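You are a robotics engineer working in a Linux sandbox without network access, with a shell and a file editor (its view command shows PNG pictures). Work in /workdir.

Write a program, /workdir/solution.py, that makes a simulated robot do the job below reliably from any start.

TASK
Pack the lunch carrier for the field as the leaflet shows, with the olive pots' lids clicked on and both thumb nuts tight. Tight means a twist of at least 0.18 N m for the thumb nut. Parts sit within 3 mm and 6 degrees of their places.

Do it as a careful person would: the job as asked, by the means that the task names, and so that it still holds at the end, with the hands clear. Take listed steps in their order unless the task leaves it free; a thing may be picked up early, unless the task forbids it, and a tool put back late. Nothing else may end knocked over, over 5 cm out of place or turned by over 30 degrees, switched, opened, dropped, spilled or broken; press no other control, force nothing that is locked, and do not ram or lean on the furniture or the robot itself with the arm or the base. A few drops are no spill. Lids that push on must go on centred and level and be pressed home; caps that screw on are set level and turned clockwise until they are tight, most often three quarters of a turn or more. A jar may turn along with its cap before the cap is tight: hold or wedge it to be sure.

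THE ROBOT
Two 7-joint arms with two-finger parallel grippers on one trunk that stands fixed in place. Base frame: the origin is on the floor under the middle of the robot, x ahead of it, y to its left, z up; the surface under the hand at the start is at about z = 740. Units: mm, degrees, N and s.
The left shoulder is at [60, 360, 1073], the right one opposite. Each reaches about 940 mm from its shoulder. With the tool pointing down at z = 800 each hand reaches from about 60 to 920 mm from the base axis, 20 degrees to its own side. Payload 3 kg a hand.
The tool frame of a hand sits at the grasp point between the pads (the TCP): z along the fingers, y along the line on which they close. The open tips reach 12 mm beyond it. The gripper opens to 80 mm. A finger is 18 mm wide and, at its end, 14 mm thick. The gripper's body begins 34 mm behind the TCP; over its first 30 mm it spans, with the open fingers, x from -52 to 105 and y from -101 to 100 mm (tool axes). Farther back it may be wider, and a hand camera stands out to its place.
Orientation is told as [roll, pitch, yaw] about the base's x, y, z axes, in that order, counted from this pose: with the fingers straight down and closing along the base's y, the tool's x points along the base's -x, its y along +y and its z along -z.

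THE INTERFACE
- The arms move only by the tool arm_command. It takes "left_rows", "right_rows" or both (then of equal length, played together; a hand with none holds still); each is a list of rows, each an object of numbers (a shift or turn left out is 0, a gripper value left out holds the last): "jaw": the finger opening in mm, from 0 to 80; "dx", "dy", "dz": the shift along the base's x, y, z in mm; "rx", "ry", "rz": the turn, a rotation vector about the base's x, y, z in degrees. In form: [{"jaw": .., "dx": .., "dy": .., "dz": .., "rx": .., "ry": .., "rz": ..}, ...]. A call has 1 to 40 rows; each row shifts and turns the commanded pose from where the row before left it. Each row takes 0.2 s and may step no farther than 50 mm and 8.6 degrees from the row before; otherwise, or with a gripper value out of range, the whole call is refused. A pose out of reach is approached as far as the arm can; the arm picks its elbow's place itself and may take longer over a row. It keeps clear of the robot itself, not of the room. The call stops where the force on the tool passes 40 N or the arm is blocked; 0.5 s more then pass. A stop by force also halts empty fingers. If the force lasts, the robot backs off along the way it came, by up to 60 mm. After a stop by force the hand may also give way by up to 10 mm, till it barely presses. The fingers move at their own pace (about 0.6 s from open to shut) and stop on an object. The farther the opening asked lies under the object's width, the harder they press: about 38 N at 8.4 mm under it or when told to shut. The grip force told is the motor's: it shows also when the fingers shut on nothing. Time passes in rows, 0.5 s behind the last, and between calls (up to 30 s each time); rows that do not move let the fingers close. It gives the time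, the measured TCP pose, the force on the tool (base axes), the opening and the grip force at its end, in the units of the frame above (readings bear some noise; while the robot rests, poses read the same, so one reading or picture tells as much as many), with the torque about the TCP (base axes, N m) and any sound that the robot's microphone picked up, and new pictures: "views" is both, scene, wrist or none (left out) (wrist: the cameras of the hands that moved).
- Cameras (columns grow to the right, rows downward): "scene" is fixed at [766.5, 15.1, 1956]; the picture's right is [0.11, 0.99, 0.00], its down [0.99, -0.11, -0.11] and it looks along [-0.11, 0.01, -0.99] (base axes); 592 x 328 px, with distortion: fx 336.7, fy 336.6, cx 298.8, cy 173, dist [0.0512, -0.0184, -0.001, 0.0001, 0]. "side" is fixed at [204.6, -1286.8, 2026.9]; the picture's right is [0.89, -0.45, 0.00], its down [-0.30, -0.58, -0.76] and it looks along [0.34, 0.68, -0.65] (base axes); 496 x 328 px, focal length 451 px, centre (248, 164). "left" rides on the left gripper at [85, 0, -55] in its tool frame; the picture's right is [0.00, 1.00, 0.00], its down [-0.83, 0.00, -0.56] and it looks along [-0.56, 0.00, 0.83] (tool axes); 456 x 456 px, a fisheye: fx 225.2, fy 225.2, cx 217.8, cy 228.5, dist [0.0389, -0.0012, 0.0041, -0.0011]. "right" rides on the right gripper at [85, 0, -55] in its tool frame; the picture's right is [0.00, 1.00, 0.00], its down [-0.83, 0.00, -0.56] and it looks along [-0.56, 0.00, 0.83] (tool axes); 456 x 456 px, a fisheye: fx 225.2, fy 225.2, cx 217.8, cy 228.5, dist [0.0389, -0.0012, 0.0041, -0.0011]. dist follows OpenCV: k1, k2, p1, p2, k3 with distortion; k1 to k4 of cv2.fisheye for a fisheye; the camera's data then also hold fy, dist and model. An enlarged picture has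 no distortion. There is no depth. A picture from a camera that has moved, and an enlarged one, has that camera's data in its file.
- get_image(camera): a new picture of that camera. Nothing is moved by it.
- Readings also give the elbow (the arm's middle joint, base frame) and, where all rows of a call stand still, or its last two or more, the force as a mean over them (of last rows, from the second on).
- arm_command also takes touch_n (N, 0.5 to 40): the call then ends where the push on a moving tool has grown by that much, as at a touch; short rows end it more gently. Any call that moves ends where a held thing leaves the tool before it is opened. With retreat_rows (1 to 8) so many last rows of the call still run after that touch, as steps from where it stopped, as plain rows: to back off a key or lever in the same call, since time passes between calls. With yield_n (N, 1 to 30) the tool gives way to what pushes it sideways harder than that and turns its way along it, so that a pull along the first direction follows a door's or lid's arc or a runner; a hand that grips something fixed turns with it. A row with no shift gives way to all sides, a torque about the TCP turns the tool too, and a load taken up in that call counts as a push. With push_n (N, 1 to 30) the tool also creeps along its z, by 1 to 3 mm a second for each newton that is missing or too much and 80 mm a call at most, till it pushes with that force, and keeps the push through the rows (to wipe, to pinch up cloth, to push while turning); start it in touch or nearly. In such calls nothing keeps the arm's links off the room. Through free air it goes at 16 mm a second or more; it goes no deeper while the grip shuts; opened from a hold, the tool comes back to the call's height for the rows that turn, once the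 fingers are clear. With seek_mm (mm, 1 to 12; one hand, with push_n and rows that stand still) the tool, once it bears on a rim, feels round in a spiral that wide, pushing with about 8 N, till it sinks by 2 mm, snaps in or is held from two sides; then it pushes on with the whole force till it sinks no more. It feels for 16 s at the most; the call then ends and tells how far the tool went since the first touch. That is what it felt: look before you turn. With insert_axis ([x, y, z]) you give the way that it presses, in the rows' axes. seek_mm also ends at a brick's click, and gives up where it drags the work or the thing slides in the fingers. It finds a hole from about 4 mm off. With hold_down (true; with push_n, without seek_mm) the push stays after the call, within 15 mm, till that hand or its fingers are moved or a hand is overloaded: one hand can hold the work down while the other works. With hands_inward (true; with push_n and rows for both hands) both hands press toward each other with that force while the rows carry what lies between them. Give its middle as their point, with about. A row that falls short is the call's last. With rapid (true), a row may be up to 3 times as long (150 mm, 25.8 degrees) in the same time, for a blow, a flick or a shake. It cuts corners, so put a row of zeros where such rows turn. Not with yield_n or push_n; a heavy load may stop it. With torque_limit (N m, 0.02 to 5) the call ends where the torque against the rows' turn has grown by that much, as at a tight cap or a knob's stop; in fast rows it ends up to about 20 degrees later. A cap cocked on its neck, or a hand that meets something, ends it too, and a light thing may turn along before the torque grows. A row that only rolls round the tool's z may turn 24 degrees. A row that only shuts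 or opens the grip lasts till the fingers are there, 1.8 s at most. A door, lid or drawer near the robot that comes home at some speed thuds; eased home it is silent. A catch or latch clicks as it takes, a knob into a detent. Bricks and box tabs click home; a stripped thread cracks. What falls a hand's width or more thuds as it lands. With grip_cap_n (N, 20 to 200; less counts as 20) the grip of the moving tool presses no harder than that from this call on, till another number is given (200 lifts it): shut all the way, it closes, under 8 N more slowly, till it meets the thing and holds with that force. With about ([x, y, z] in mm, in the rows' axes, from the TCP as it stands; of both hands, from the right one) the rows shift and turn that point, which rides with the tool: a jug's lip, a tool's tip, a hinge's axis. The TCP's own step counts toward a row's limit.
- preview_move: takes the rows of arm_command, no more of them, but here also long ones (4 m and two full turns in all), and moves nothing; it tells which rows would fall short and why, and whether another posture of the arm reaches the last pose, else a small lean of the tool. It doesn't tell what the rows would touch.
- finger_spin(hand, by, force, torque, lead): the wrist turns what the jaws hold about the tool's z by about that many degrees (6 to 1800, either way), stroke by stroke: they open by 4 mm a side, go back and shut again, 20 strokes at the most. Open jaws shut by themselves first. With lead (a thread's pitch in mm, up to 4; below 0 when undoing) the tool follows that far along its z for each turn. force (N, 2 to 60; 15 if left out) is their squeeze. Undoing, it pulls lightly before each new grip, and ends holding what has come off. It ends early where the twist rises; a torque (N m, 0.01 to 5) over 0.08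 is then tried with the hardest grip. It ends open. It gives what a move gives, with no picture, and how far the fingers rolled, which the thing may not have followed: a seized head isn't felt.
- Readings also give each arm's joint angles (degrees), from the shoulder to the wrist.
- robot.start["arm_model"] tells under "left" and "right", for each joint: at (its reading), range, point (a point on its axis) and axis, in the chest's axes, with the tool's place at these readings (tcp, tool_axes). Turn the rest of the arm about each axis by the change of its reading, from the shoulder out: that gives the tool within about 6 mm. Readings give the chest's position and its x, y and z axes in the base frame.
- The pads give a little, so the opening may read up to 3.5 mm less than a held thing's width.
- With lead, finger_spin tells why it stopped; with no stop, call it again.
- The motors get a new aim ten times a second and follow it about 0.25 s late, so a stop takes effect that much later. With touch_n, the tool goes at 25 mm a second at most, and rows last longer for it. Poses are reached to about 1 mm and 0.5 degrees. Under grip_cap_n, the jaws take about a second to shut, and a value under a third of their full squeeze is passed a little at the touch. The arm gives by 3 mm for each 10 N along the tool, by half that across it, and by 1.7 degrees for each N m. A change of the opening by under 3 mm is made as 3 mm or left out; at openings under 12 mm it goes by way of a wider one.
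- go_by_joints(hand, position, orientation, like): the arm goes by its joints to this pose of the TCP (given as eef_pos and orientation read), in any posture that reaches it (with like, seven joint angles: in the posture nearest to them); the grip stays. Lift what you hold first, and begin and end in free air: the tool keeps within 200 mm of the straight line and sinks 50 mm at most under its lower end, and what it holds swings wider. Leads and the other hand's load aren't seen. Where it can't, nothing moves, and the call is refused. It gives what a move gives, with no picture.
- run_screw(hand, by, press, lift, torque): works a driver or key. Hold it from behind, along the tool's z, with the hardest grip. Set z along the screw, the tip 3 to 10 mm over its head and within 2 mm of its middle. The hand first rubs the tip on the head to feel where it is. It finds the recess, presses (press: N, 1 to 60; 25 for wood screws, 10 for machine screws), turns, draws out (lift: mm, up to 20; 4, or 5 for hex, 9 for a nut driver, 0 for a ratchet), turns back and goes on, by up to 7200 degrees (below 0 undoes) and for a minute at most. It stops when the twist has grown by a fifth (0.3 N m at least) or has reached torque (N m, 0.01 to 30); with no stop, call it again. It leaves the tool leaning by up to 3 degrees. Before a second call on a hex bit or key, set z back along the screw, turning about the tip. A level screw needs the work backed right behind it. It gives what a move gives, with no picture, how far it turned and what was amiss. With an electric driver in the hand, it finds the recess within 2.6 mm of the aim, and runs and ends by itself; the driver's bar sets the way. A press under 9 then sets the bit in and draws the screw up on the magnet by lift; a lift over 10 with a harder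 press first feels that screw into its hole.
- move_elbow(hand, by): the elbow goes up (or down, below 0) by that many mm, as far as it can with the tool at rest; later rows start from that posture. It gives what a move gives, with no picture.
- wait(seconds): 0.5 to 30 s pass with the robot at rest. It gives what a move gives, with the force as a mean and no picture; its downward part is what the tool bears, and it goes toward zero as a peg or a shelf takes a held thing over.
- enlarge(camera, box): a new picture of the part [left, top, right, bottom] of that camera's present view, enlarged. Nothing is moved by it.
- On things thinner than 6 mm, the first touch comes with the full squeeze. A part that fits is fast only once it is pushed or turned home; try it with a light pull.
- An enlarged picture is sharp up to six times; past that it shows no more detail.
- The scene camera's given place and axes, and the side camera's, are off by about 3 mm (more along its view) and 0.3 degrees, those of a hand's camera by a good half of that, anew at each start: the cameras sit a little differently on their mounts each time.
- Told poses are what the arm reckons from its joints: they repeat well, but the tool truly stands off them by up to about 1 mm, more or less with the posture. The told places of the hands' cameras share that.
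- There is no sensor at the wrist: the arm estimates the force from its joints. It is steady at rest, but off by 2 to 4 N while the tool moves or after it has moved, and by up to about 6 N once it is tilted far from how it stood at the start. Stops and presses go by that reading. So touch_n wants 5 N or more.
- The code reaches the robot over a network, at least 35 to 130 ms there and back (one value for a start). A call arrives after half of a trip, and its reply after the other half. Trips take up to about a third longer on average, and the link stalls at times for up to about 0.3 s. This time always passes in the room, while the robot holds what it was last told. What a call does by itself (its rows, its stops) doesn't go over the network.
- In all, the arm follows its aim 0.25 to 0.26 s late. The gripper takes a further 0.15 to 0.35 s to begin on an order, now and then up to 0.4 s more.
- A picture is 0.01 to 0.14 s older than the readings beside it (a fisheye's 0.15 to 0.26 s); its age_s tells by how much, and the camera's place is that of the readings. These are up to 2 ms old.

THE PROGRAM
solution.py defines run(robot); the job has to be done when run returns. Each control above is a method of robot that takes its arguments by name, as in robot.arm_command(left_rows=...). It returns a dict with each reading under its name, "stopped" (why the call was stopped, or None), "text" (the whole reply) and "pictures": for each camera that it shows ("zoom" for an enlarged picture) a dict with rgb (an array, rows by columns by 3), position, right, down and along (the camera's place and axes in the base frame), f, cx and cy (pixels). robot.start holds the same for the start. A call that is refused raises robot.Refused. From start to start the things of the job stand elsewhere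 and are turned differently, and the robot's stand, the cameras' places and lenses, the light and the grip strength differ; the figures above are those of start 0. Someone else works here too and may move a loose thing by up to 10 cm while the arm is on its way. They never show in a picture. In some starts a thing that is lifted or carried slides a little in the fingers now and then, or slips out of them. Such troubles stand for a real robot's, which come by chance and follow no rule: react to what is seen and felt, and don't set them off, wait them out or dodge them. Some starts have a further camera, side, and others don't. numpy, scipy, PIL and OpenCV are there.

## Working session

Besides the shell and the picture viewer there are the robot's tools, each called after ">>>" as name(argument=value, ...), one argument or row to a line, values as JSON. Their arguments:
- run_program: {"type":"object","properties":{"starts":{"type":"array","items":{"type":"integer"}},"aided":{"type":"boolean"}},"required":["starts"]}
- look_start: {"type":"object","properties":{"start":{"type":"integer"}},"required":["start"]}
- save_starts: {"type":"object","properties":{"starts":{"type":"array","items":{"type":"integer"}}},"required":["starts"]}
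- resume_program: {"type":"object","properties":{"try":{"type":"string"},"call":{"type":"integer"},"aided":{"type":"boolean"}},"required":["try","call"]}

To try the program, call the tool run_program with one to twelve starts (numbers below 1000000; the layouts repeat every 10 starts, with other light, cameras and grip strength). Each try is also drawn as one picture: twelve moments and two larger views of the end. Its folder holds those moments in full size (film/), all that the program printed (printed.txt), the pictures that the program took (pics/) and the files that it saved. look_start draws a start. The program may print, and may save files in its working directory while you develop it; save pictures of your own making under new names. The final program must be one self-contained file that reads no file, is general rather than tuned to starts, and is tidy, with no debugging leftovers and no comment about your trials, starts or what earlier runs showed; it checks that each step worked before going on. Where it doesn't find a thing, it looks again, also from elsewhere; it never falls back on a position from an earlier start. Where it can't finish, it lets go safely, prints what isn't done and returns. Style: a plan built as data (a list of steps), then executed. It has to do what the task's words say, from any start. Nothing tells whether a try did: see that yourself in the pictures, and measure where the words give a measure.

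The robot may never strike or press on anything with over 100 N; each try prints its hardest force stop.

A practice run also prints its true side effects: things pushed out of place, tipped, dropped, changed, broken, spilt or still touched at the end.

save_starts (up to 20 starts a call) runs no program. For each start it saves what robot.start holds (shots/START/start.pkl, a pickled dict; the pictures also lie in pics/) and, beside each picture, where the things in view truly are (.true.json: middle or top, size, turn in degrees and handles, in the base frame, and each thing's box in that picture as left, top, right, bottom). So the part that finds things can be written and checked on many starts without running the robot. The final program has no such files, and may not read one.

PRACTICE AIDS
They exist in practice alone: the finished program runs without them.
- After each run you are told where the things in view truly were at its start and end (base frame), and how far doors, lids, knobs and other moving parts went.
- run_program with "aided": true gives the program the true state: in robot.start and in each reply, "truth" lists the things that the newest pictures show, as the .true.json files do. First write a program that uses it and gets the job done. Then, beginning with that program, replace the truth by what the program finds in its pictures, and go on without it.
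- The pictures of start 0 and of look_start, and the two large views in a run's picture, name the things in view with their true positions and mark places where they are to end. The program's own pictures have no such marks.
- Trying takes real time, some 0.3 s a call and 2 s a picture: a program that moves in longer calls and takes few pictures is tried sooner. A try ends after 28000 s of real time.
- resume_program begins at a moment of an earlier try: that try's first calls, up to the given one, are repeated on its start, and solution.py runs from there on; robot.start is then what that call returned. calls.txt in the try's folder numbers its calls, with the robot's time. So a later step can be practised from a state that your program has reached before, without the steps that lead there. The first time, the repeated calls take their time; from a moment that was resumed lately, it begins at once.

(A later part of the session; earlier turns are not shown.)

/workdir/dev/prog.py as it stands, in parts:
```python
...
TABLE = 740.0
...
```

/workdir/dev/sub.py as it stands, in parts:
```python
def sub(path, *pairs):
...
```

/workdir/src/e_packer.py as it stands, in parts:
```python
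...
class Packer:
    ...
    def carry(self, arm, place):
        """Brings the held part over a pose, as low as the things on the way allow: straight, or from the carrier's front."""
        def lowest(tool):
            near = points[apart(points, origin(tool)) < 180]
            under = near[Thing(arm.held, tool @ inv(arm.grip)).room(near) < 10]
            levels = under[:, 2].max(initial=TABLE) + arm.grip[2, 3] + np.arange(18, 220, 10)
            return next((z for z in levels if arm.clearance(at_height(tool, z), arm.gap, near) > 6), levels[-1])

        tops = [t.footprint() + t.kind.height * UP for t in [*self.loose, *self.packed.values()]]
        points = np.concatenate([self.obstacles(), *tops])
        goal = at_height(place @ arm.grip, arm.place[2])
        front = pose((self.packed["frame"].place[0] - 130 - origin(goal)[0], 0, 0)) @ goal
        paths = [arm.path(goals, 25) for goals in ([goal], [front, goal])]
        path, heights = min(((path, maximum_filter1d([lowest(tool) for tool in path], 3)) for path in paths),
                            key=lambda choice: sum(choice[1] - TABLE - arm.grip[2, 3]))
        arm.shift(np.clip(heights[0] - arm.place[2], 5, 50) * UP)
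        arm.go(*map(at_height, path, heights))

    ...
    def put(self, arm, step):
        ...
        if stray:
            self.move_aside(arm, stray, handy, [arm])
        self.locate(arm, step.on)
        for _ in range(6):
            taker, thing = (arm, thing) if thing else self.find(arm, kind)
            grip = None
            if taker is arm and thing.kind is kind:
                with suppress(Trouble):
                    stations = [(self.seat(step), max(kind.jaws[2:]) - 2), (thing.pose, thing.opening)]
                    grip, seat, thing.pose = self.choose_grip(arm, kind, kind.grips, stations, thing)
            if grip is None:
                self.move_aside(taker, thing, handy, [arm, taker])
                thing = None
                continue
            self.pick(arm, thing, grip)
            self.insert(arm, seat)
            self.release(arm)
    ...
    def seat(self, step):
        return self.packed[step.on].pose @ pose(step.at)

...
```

```bash
cd /workdir && sed -n 520,640p src/e_packer.py; cat src/c_seeing.py
```

```text
        return step.at[2] + step.kind.height < self.packed[step.on].kind.height

    def look_at_seat(self, arm, step):
        """The step's part as it stands in or beside its seat."""
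        if self.stands_inside(step):
            self.locate(arm, step.on)
        found = self.measure_packed(arm, Thing(step.kind, self.seat(step)))
        if found is None or apart(origin(found), origin(self.seat(step))) > step.within:
            self.locate_carrier(arm)
            found = self.measure_packed(arm, Thing(step.kind, self.seat(step)))
        if found is None:
            raise Trouble(f"the {step.kind.name} isn't in its seat")
        return Thing(step.kind, found)

    def slide(self, arm, step):
        """Slides the carrier over the table by the wall of its top tin."""
        self.locate(arm, step.name)
        goal = step.at - self.home
        way = self.home + goal * min(1, step.within / norm(goal)) - self.packed["frame"].place
        if norm(way) < 4:
            return
        for thing in list(self.loose):
            path = np.concatenate([thing.footprint() - share * way for share in (0.5, 0.75, 1)])
            if self.packed["frame"].room(path).min() < 4:
                taker = self.use(min(self.arms.values(), key=lambda a: apart(a.shoulder, thing.place)))
                thing = self.find_again(taker, thing)
                if thing:
                    self.move_aside(taker, thing, thing.place, [taker])
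        self.drag(self.use(arm), self.packed[step.name], way)
        self.move_carrier(pose(way))
        self.locate_carrier(arm)

    def press(self, arm, step):
        """Presses a pot's lid with the shut fingertips, harder and harder, until it snaps on."""
        lid = self.packed[step.name]
        if "snap" not in arm.sounds:
            grip, turned = self.choose_grip(arm, POT_LID, FINGERTIP_GRIPS, [(lid.pose, 0)], lid)
            arm.travel(turned @ grip)
            arm.jaw(0, grip_cap_n=20)
            arm.descend(raised(turned @ grip, 8))
            free = arm.force[2]
            arm.lower(8, 4)
            for _ in range(12):
                if "snap" in arm.sounds or arm.force[2] - free > 30:
                    break
                arm.shift(-2.5 * UP, step=1)
            arm.shift(35 * UP)
            arm.rise()
        if "snap" not in arm.sounds:
            raise Trouble("the lid hasn't snapped on")

    def centre(self, arm, step):
        """Looks whether a closed pot still stands in its seat, and nudges it back if not."""
        lid = self.packed[step.name] = self.look_at_seat(arm, step)
        way = origin(self.seat(step)) - lid.place
        if norm(way) > step.within:
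            self.drag(arm, lid, way)
            raise Trouble("the pot had been pushed off its seat")

    def tighten(self, arm, step):
        """Spins a nut down its stud until it is tight, in strokes that keep the fingers off the handle's bow."""
        nut = self.packed[step.name]
        self.locate(arm, step.name)
        bar = bearing(self.packed["frame"].pose[:3, 0])
        across = min((bar, bar + 180), key=lambda yaw: abs(arm.twist(hand_pose(nut.place, yaw))))

        def hand(turn):
            return hand_pose(nut.place + 16.5 * UP, across + turn)

        def stroke():
            arm.go(hand(48))
            return arm.spin(96, TORQUE)

        def look():
            arm.go(hand(0), rest=3)
            found = arm.measure(NUT, nut.pose, 6, (0, 1, 2))
            if found is None:
                raise Trouble("the nut isn't between the fingers")
            nut.pose = found

        arm.travel(hand(0))
        arm.jaw(NUT.jaws[0], grip_cap_n=200)
        arm.descend(hand(0))
        look()
        for _ in range(14):
            height = nut.place[2]
            resists = any(stroke() for _ in range(3))
            look()
            if nut.place[2] < TABLE + NUT_SEAT - 3.5 and (resists or nut.place[2] > height - 0.25):
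                arm.go(hand(28))    # the pads slip on the nut's corners: the tries go round till they bear on flats
                if any(arm.try_torque() > TIGHT for _ in range(7)):
                    return arm.rise()
        raise Trouble("the nut doesn't get tight")


def run(robot):
    packer = Packer(robot)
    left = list(PLAN)
    try:
        while left:
            packer.do(left[0])
            left.pop(0)
    except Trouble as trouble:
        print(trouble)
        print("Not done:", "; ".join(f"{step.action} {step.name}" for step in left))
    for arm in packer.arms.values():
        arm.park()

# ------------------------------------------------------------------------------------------ seeing

SHADES = {
    "light": lambda light, rg, gb: light,
    "dark": lambda light, rg, gb: -light,
    "red": lambda light, rg, gb: rg,
    "yellow": lambda light, rg, gb: gb,
    "green": lambda light, rg, gb: np.minimum(-rg, gb),
    "warm": lambda light, rg, gb: rg + gb,
    "cool": lambda light, rg, gb: -rg - gb,
    "beige": lambda light, rg, gb: 3 * (rg + gb),
    "grey": lambda light, rg, gb: -3 * (rg + gb),
    "crust": lambda light, rg, gb: light + gb,
    "hole": lambda light, rg, gb: -light - gb,
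}


def camera_pose(data):
    frame = pose(data["position"])
    frame[:3, :3] = Rotation.from_matrix(np.transpose([data[k] for k in ("right", "down", "along")])).as_matrix()
    return frame


class Picture:
    """A hand camera's picture with the pose that it was taken from."""

    def __init__(self, data, camera):
        self.data, self.camera, self.eye = data, camera, origin(camera)
        self.fisheye = data.get("model") == "fisheye"
        red, green, blue = np.log(cv2.GaussianBlur(data["rgb"].astype(np.float32), (0, 0), 0.6) + 6).transpose(2, 0, 1)
        self.tone = np.dstack([(red + green + blue) / 3, red - green, green - blue])

    def project(self, points):
        data = self.data
        local = carried(inv(self.camera), points)
        if self.fisheye:
            radius = norm(local[..., :2], axis=-1) + 1e-9
            angle = np.arctan2(radius, local[..., 2])
            scale = angle * np.polyval([*data["dist"][::-1], 1], angle ** 2) / radius
        else:
            scale = 1 / np.maximum(local[..., 2], 1)
        return local[..., :2] * scale[..., None] * [data["f"], data.get("fy", data["f"])] + [data["cx"], data["cy"]]

    def shows(self, points):
        pixels, size = self.project(points), np.array(self.tone.shape[1::-1])
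        inside = ((pixels > 4) & (pixels < size - 5)).all(-1)
        return inside & (norm(pixels - size / 2, axis=-1) < 0.52 * size[0]) if self.fisheye else inside

    def tones(self, points):
        """Log brightness, red over green and green over blue, where a 2D array of points is seen."""
        pixels = self.project(points).astype(np.float32)
        return cv2.remap(self.tone, pixels, None, cv2.INTER_LINEAR).transpose(2, 0, 1)

    def contrast(self, shade, points, outward):
        """From -1 to 1: how much stronger the shade is inside these edge points than outside.

        Without a shade: how much more the picture changes across the edge than along it.
        """
        inner, outer = self.tones(points - outward), self.tones(points + outward)
        if shade is None:
            along = np.cross(points - self.eye, outward) / norm(points - self.eye, axis=-1, keepdims=True)
            across, along = norm(inner - outer, axis=0), norm(self.tones(points - along) - self.tones(points + along), axis=0)
            return (across - along) / (across + along + 0.05)
        step = SHADES[shade](*inner) - SHADES[shade](*outer)
        return step / (abs(step) + 0.1)


def ramp(x, low, high):
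    return np.clip((x - low) / (high - low), 0, 1)


def colours(picture, points, wood):
    """How well each colour, as it differs from the table's wood, matches what is seen at these points."""
    light, rg, gb = picture.tones(points) - wood[:, None, None]
    cool = ramp(-rg - gb, 0.1, 0.25) * ramp(-gb, 0.02, 0.1)
    rough = cv2.blur(abs(light - cv2.blur(light, (3, 3))), (3, 3))
    return {"red": ramp(rg, 0.3, 0.55), "blue": ramp(-rg, 0.2, 0.35) * ramp(-gb, 0.3, 0.45),
            "green": ramp(-rg, 0.22, 0.32) * ramp(gb, -0.2, -0.1), "yellow": ramp(gb - rg, 0.08, 0.22),
            "cool": cool, "pale": cool * ramp(light, -0.6, -0.3), "dark": ramp(-light, 0.15, 0.45),
            "crust": ramp(rough, 0.008, 0.02) * ramp(cv2.blur(rg + gb, (3, 3)), -0.05, 0.08)}


def level_grid(middle, half, cell=2.0):
    steps = np.arange(-half, half + 1, cell)
    return lattice(steps, steps, [0]).reshape(len(steps), -1, 3) + middle


def wood_tone(picture):
    """The commonest tone of the table, in the part of the picture that the gripper doesn't fill."""
    points = level_grid((760, picture.eye[1], TABLE), 200, 8)
    clear = picture.shows(points) & (picture.project(points)[..., 1] < 0.65 * len(picture.tone))
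    return np.median(picture.tones(points)[:, clear], axis=1)


def ear_yaw(picture, wood, middle):
    """The direction in which metal stands out on both sides of a rim round this middle."""
    yaws = np.arange(0, 180, 2.0)
    ears = colours(picture, middle + unit(yaws)[:, None] * np.r_[-88:-73, 74:89][:, None], wood)["pale"]
    return yaws[gaussian_filter1d(ears.mean(1), 2.5, mode="wrap").argmax()]


def spot(picture, wood, kind, middle, reach):
    """(score, thing) for all that looks like this kind and stands within reach of the middle, on its level."""
    height, least, marks = kind.marks
    cells = level_grid(middle + height * UP, reach + 100)
    seen = colours(picture, cells, wood)
    offsets = level_grid(0, 100)
    yaws = [0.0] if kind.radius > 60 or not kind.eared else np.arange(0, 360 / kind.fold, 5)

    def mean(colour, mask):
        return cv2.filter2D(seen[colour], -1, mask.astype(np.float32) / mask.sum())

    scores = np.array([sum(weight * mean(colour, region(offsets @ unit(yaw), offsets @ unit(yaw + 90)))
                           for colour, region, weight in marks) for yaw in yaws])
    score = scores.max(0)
    found = []
    for i, j in np.argwhere((score == cv2.dilate(score, np.ones((13, 13)))) & (score > least) & (apart(cells, middle) < reach)):
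        yaw = ear_yaw(picture, wood, cells[i, j]) if kind.eared and len(yaws) == 1 else yaws[scores[:, i, j].argmax()]
        found.append((score[i, j], Thing(kind, upright(cells[i, j] - height * UP, yaw))))
    return found


def silhouette(points, eye, count):
    """Evenly spaced points on the outline of a convex shape as the eye sees it, with their outward normals."""
    middle = points.mean(0)
    rays = points - eye
    flat = rays @ np.linalg.svd([middle - eye])[2][1:].T / (rays @ (middle - eye))[:, None] * norm(middle - eye) ** 2
    corners = points[cv2.convexHull(flat.astype(np.float32), returnPoints=False)[:, 0]]
    sides = np.roll(corners, -1, 0) - corners
    ends = np.cumsum(norm(sides, axis=1))
    spaced = (np.arange(count) + 0.5) / count * ends[-1]
    i = np.searchsorted(ends, spaced)
    along = sides[i] / norm(sides[i], axis=1, keepdims=True)
    edge = corners[i] + sides[i] - along * (ends[i] - spaced)[:, None]
    normal = np.cross(along, edge - eye)
    return edge, normal / norm(normal, axis=1, keepdims=True) * np.sign(((edge - middle) * normal).sum(1, keepdims=True))


def fit(pictures, outline, guess, reach, free=(0, 1), axes=None):
    """The pose near the guess at which an outline matches the pictures best, and how well (0 to 1).

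    free lists what may change, of the shifts (0 to 2) and turns (3 to 5) in the given axes (the part's own
    if left out). A search over a grid comes first, then least squares on the nearest edges.
    """
    axes = guess if axes is None else axes
    size = max(norm(carried(inv(axes) @ guess, points), axis=1).max() for _, _, points in outline)
    twists = np.diag([1, 1, 1] + [1 / size] * 3)[list(free)]
    middle = carried(guess, outline[0][2].mean(0))
    pixel = 1 / norm(np.diff(pictures[0].project([middle, middle + pictures[0].camera[:3, 0]]), axis=0))
    steps = np.linspace(-1, 1, int(2500 ** (1 / len(free))) | 1)
    for span in (reach, reach / 4, 0, 0, 0):
        edges = []
        for picture, (shade, count, points) in itertools.product(pictures, outline):
            edge, normal = silhouette(carried(guess, points), picture.eye, count // 2 if span else count)
            local = carried(inv(axes), edge)
            motion = (twists[:, None, :3] + np.cross(twists[:, None, 3:], local)) @ axes[:3, :3].T
            edges.append((picture, shade, edge, normal, motion))
        if span:
            trials = span * lattice(*[steps] * len(free))
            width = max(0.7 * span * (steps[1] - steps[0]), 1.5 * pixel)
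            score = sum((picture.contrast(shade, edge + np.tensordot(trials, motion, 1), width * normal)
                         * picture.shows(edge)).sum(1) for picture, shade, edge, normal, motion in edges)
            change = trials[np.argmax(score - 0.1 * norm(trials, axis=1) / span)]
        else:
            offsets = np.linspace(-1, 1, 61) * max(min(1.2, 0.1 * np.ptp(outline[0][2][:, 0])), 3 * pixel)
            strength = np.hstack([picture.contrast(shade, edge + offsets[:, None, None] * normal, 1.5 * pixel * normal)
                                  for picture, shade, edge, normal, _ in edges])
            strength = gaussian_filter1d(strength, 0.7 * pixel / (offsets[1] - offsets[0]), axis=0)
            shown = np.concatenate([picture.shows(edge) for picture, _, edge, _, _ in edges])
            miss = offsets[strength.argmax(0)]
            weight = shown * strength.max(0).clip(0) * (1 - (miss / offsets[-1]) ** 2)
            lever = np.hstack([(motion * normal).sum(-1) for *_, normal, motion in edges]) * weight
            change = np.linalg.solve(lever @ lever.T + 0.3 * np.eye(len(free)), lever @ (weight * miss))
        twist = change @ twists
        guess = axes @ pose(twist[:3], np.degrees(twist[3:])) @ inv(axes) @ guess
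    return guess, weight.sum() / max(shown.sum(), len(shown) / 3)
```

```bash
cd /workdir && cat src/d_arm.py; cat dev/build.sh; cat dev/crop.py
```

```text
# -------------------------------------------------------------------------------------------- arms

FINGERTIP = 12.0    # beyond the TCP


def box_distance(*excess):
    excess = np.stack(np.broadcast_arrays(*excess))
    return norm(np.maximum(excess, 0), axis=0) + np.minimum(excess.max(0), 0)


class Arm:
    """One arm with its gripper and camera."""

    def __init__(self, robot, side):
        self.robot, self.side, self.sign = robot, side, 1 if side == "left" else -1
        self.model = robot.start["arm_model"][side]
        self.pivots = np.add(self.model["point"], robot.start["chest position"])
        self.shoulder = self.pivots[0]
        self.held = None            # the kind of part in the fingers
        self.grip = None            # the tool's pose in that part's frame, while it is carried
        self.mount = pose()         # how the camera sits off its told pose
        self.zeros = np.zeros(7)    # how the joints stand off their readings
        self.sounds = ""
        self.floor = TABLE + STUD_HEIGHT + 16   # fingertips and whatever they hold travel above this
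        self.read(robot.start)
        self.lens = robot.start["pictures"][side]
        self.lens_on_tool = inv(self.pose) @ camera_pose(self.lens)

    def read(self, reply):
        self.joints = np.array(reply[f"{self.side}_joint angles"])
        self.error = self.misreckoning(self.joints, self.zeros)
        self.pose = self.error @ hand_pose(reply[f"{self.side}_eef_pos"], *reply[f"{self.side}_orientation"][::-1])
        self.gap = reply[f"{self.side}_finger_gap"]
        self.force = np.array(reply[f"{self.side}_wrist_force"])
        self.torque = reply[f"{self.side}_ft_torque"][2]
        self.sounds += " ".join(line for line in reply["text"].splitlines() if line.startswith("heard"))
        return reply

    def misreckoning(self, joints, zeros):
        """The motion from the tool's told pose to its true one, if the joints stand off their readings by so much."""
        told, true = (multi_dot(pose(self.pivots, self.model["axis"] * (angles - self.model["at"])[:, None]) @ pose(-self.pivots))
                      for angles in (joints, joints + zeros))
        return true @ inv(told)

    def calibrate(self, sightings, point):
        """Finds the camera's mount and the joints' zeros from (joints, picture, point as seen in it) of one fixed point."""
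        def misses(values):
            shift, turn, offset, zeros = np.split(values, (3, 6, 9))
            result = []
            for joints, picture, seen in sightings:
                camera = self.misreckoning(joints, zeros) @ camera_pose(picture.data) @ pose(shift, turn)
                ray, local = carried(inv(picture.camera), seen), carried(inv(camera), point + offset)
                result.append(local[:2] - ray[:2] / ray[2] * local[2])
            return np.ravel(result)

        spread = np.repeat([1.5, 0.2, 20, 1, 0.12], [3, 3, 2, 1, 7])
        values = least_squares(lambda v: np.r_[misses(v) / 0.2, v / spread], 0 * spread).x
        if abs(misses(values)).max() > 1:
            raise Trouble("the views of the stud don't agree")
        self.mount, self.zeros = pose(values[:3], values[3:6]), values[9:]

    @property
    def place(self):
        return origin(self.pose)

    def twist(self, tool):
        """How far the wrist's last joint is from the middle of its range."""
        return wrap(bearing(tool[..., :3, 1]) - 90 - bearing(origin(tool) - self.shoulder) + 45 * self.sign)

    def slack(self, tool):
        """How much reach the arm has to spare."""
        axis = tool[..., :3, 2]
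        to_wrist = origin(tool) - 207 * axis - self.shoulder
        along = (to_wrist * axis).sum(-1)
        return 719.4 - np.hypot(along, np.sqrt((to_wrist ** 2).sum(-1) - along ** 2) - 88)

    def reaches(self, tool, spare=6):
        return (self.slack(tool) > spare) & (abs(self.twist(tool)) < 150)

    def clearance(self, tool, gap, points):
        """The least distance of these points from fingers, gripper body, camera and wrist."""
        x, y, z = carried(inv(tool), points).T
        flare = ramp(-z, 5, 22)
        return np.min([
            box_distance(abs(x) - 9 - 1.5 * flare, np.maximum(gap / 2 - abs(y), abs(y) - gap / 2 - 14 - 11.5 * flare), z - FINGERTIP),
            box_distance(abs(x) - 20 - 12 * ramp(-z, 34, 74), abs(y) - 101, z + 34),
            box_distance(abs(x + 40) - 12, abs(y) - 18, z + 43),
            box_distance(abs(x - 60) - 45, abs(y) - 13, z + 48),
            box_distance(np.hypot(x, y) - 46, z + 106),
            box_distance(abs(x) - 35, abs(y - 45 * self.sign) - 47, z + 108)], initial=99)

    def command(self, rows, **options):
        """Plays rows, as many as there are; tells whether a touch ended them."""
        for first in range(0, len(rows), 40):
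            reply = self.read(self.robot.arm_command(**{f"{self.side}_rows": rows[first:first + 40]}, **options))
            if self.held and (not self.holds(self.held) or "left the tool" in (reply["stopped"] or "")):
                lost, self.held, self.grip = self.held, None, None
                raise Trouble(f"the {lost.name} has left the fingers")
            if reply["stopped"] and "touch_n" not in options:
                raise Trouble(reply["stopped"])
            if reply["stopped"]:
                return True
        return False

    def holds(self, kind):
        return abs(self.gap - kind.jaws[2]) < 3.2

    def jaw(self, opening, **options):
        self.command([{"jaw": float(opening)}], **options)

    def shift(self, by, step=10.0, **options):
        count = int(np.ceil(norm(by) / step))
        return self.command([dict(zip(("dx", "dy", "dz"), map(float, np.divide(by, count))))] * count, **options)

    def spin(self, by, torque):
        """Grips, turns clockwise in one stroke and opens; tells whether the twist rose to this torque."""
        stopped = self.read(self.robot.finger_spin(hand=self.side, by=by, force=15, torque=torque, lead=THREAD))["stopped"]
        if stopped and "twist" not in stopped:
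            raise Trouble(stopped)
        return bool(stopped)

    def try_torque(self):
        """Grips hard and turns a little clockwise; gives the torque held, by which the reading drops as the jaws open."""
        opening = self.gap
        self.jaw(0, grip_cap_n=200)
        self.command([{"rz": -1.0}] * 8)
        loaded = self.torque
        self.jaw(opening)
        return loaded - self.torque

    def angles(self, tool):
        """Yaw, pitch and roll, the yaw taken within the wrist's range."""
        angles = Rotation.from_matrix((tool @ pose(turn=(0, 180, 0)))[:3, :3]).as_euler("ZYX", degrees=True)
        middle = bearing(origin(tool) - self.shoulder) - 45 * self.sign
        return np.r_[wrap(angles[0] - middle) + middle, angles[1:]]

    def path(self, goals, step):
        """The poses that lead from the present one through these, as straight as the arm's reach allows."""
        path = [self.pose]
        for goal in goals:
            start, end = (np.r_[origin(tool), self.angles(tool)] for tool in (path[-1], goal))
            count = int(norm((end - start) / np.repeat([step, 7.5], 3))) + 1
            path += [self.drawn_in(hand_pose(p[:3], *p[3:])) for p in np.linspace(start, end, count + 1)[1:]]
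        return path

    def go(self, *goals, step=40.0, rest=2, **options):
        """Moves through poses, and rests at the last for some rows."""
        path = self.path(goals, step)
        rows = [dict(zip(("dx", "dy", "dz", "rx", "ry", "rz"), map(float, np.r_[origin(b) - origin(a), rotation_vector(b @ inv(a))])))
                for a, b in zip(path, path[1:])]
        touched = self.command(rows + [{"dx": 0.0}] * rest, **options)
        if not touched and max(self.off(path[-1])) > 6:
            raise Trouble(f"the {self.side} arm doesn't reach {origin(goals[-1]).round()}")
        return touched

    def off(self, goal):
        """By how many mm and degrees the tool is off a pose."""
        return norm(origin(goal) - self.place), norm(rotation_vector(inv(self.pose) @ goal))

    def settle(self, goal):
        """Takes out what is left of the error after a move."""
        for _ in range(3):
            if max(np.divide(self.off(goal), (0.5, 0.35))) > 1:
                self.go(goal, step=5)

    def overhead(self, tool, grip=None):
        """The pose (or poses) at travel height over this one."""
        grip = self.grip if grip is None else grip
        top = tool.copy()
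        top[..., 2, 3] = np.maximum(top[..., 2, 3], self.floor + (FINGERTIP if grip is None else max(FINGERTIP, grip[2, 3])))
        return top

    def drawn_in(self, tool):
        return pose(unit(bearing(self.shoulder - origin(tool))) * max(0, 3 - self.slack(tool))) @ tool

    def rise(self):
        top = self.overhead(self.pose)
        if origin(top)[2] - self.place[2] > 70:
            self.shift(50 * UP)
        if origin(top)[2] - self.place[2] > 3:
            self.go(top, step=30, rest=1)

    def travel(self, goal):
        """Goes up, and across to above the goal."""
        self.rise()
        self.go(self.overhead(goal))

    def descend(self, goal):
        """Comes down through what should be free air."""
        for _ in range(2):
            if not self.go(goal, step=5, touch_n=7):
                return
            self.shift(4 * UP)
        raise Trouble("something is in the way")

    def lower(self, height, beyond):
        """Feels its way down over this height and a little beyond, slowly at first and at last."""
        levels = np.minimum.accumulate([height, max(height - 24, 8), 8, -beyond])
        for drop, step in zip(-np.diff(levels), (1.5, 5, 1)):
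            if drop > 0.2 and self.shift(-drop * UP, step, touch_n=5):
                return

    def park(self):
        rest = hand_pose((670, 480 * self.sign, 1060), 0)
        if norm(origin(rest) - self.place) > 20:
            self.travel(rest)

    def view(self, point, distance, yaw=None, pitches=(0, 15, 30)):
        """Brings the camera straight over a point, turned as near to the yaw as the arm allows."""
        yaw = self.angles(self.pose)[0] if yaw is None else yaw
        yaws = np.arange(0, 360, 5.0)
        for pitch in pitches:
            tools = hand_pose((0, 0, 0), yaws, pitch)
            tools[:, :3, 3] = point + distance * UP - origin(tools @ self.lens_on_tool)
            tools = self.overhead(tools)
            possible = self.reaches(tools, 10)
            if possible.any():
                self.rise()
                return self.go(tools[possible][abs(wrap(yaws[possible] - yaw)).argmin()], rest=3)
        raise Trouble(f"the {self.side} camera can't get over {np.round(point)}")

    def photo(self, point=None, radius=0.0):
        """A picture from where the arm rests: the whole view, or enlarged round a point."""
        if point is not None:
            expected = Picture(self.lens, self.pose @ self.lens_on_tool)
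            half = max(38, radius * self.lens["f"] / norm(point - expected.eye))
            if half < 130:
                size = np.array(expected.tone.shape[1::-1])
                middle = np.clip(expected.project(point), half, size - half)
                box = [int(edge) for edge in np.r_[middle - half, middle + half]]
                data = self.robot.enlarge(camera=self.side, box=box)["pictures"]["zoom"]
                return Picture(data, self.error @ camera_pose(data) @ self.mount)
        data = self.robot.get_image(camera=self.side)["pictures"][self.side]
        return Picture(data, self.error @ camera_pose(data) @ self.mount)

    def photo_pair(self, point, radius, distance):
        """Two pictures of a point from above, one from either side, which together tell heights."""
        pictures = []
        for side in (1, -1):
            self.view(point + [0, 0.25 * distance * side * self.sign, 0], distance)
            pictures.append(self.photo(point, radius))
        return pictures

    def measure(self, kind, guess, reach, free=None, edges=None, rigour=1.0):
        """A part's pose by its outline (or the first few edges of it) in a close picture; None if it isn't there."""
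        outline = kind.outline[:edges]
        points = carried(guess, np.concatenate([points for _, _, points in outline]))
        middle = (points.min(0) + points.max(0)) / 2
        picture = self.photo(middle, norm(points - middle, axis=1).max() + reach + 3)
        found, score = fit([picture], outline, guess, reach, free or kind.freedom)
        return found if score > rigour * kind.least_fit else None

#!/bin/sh
cd /workdir
cat src/a_geometry.py src/b_parts.py src/c_seeing.py src/d_arm.py src/e_packer.py > dev/prog.py
cat dev/prog.py "$@" > solution.py
python3 -m py_compile solution.py && wc -l solution.py
"""crop.py  RUN:from:x,y,z ... -> the nearest hand pictures of these points"""
import sys,glob,json; sys.path.insert(0,'/workdir/dev')
from prog import *
from PIL import Image
rows=[]
for a in sys.argv[1:]:
    run,first,pt=a.split(':'); pt=np.array([float(v) for v in pt.split(',')]); C=[]
    for f in sorted(glob.glob(f'/workdir/runs/{run}/pics/*.json')):
        if 'true' in f or int(f.split('/')[-1].split('_')[0])<int(first): continue
        d=json.load(open(f)); d['rgb']=np.array(Image.open(f[:-4]+'png').convert('RGB')); p=Picture(d,camera_pose(d))
        if p.shows(pt[None])[0] and all(norm(p.eye-q.eye)>30 for _,q in C): C.append((norm(p.eye-pt),p))
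    row=[]
    for _,p in sorted(C,key=lambda c:c[0])[:6]:
        g=level_grid(pt,50,0.5)[::-1,::-1]; row.append(cv2.remap(p.data['rgb'],p.project(g).astype(np.float32),None,cv2.INTER_CUBIC))
    rows.append(np.hstack(row+[0*row[0]]*(6-len(row))))
Image.fromarray(np.vstack(rows)).save('/workdir/tmp/m.png')
```

```bash
cd /workdir/dev && python3 - <<'E'
from sub import sub
sub('e_packer.py',("stations = [(self.seat(step), max(kind.jaws[2:]) - 2), (thing.pose, thing.opening)]","stations = [(self.seat(step), max(kind.jaws[2:])), (thing.pose, thing.opening)]"),
("key=lambda choice: sum(choice[1] - TABLE - arm.grip[2, 3]))","key=lambda choice: norm(choice[1] - TABLE - arm.grip[2, 3]))"))
E
cd /workdir && dev/build.sh dev/debug.py && cat tmp/t_carry.py | head -40; ls runs/034_start24/pics | tail -5; cat dev/losses.py | head -30
```

```text
1444 solution.py
import sys,pickle,time; sys.path.insert(0,'/workdir')
import importlib.util
src=open('/workdir/dev/prog.py').read()+open('/workdir/dev/debug.py').read()
import types; M=types.ModuleType('m'); sys.modules['m']=M; exec(src,M.__dict__); globals().update({k:v for k,v in M.__dict__.items() if not k.startswith('__')})
class R:
    start=pickle.load(open('/workdir/shots/51/start.pkl','rb')); Refused=KeyError
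def shift(self,by,**k): self.pose=pose(by)@self.pose
def go(self,*g,**k): self.rows=len(self.path(g,40)); self.pose=g[-1]
Arm.shift=shift; Arm.go=go; Packer.choose_grip=M._choose
for run in sys.argv[1:]:
  for snap in pickle.load(open(f'/workdir/runs/{run}/snaps.pkl','rb')):
    step=PLAN[snap['index']]
    if step.action!='put': continue
    p=Packer(R); vars(p).update(thaw(snap['state']))
    for s,a in p.arms.items(): vars(a).update(thaw(snap['arms'][s]))
    arm=p.arms[step.hand]; kind=step.kind
    if not p.known(kind): continue
    thing=min(p.known(kind),key=lambda t:apart(t.place,p.packed['frame'].place))
    try: grip,seat,thing.pose=p.choose_grip(arm,kind,kind.grips,[(p.seat(step),max(kind.jaws[2:])-2),(thing.pose,thing.opening)],thing)
    except Trouble: continue
    p.loose.remove(thing); arm.pose=thing.pose@grip; arm.grip=grip; arm.held=kind; arm.gap=kind.jaws[2]
    p.carry(arm,seat); print('      rows',arm.rows)
994_right.png
996_right.json
996_right.png
999_left.json
999_left.png
import re,sys,glob
for f in sorted(x for a in sys.argv[1:] for x in glob.glob(f'/workdir/runs/{a}*/texts.txt')):
    B=re.split(r'\n(?=#\d+ )',open(f).read()); g=lambda k,b:(re.search(k+r': (.*)',b) or [0,''])[1]; held=None
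    for b in B:
        h='left' if 'left' in b.split('\n')[0] else 'right'; gap=g(h+'_finger_gap',b)
        if not gap: continue
        if 'grip_cap_n' in b.split('\n')[0]: held=(h,float(gap),float(g('clock',b)),g(h+'_eef_pos',b))
        elif not re.search(r'None\)',b.split('\n')[0]): held=None
        elif held and held[0]==h and (abs(float(gap)-held[1])>3 or 'left the tool' in b):
            print(f.split('/')[3],b.split()[0],held[1],held[3],'after',round(float(g('clock',b))-held[2],1),'at',g(h+'_eef_pos',b),gap,g('stopped',b)[:18],g('heard',b)); held=None
```

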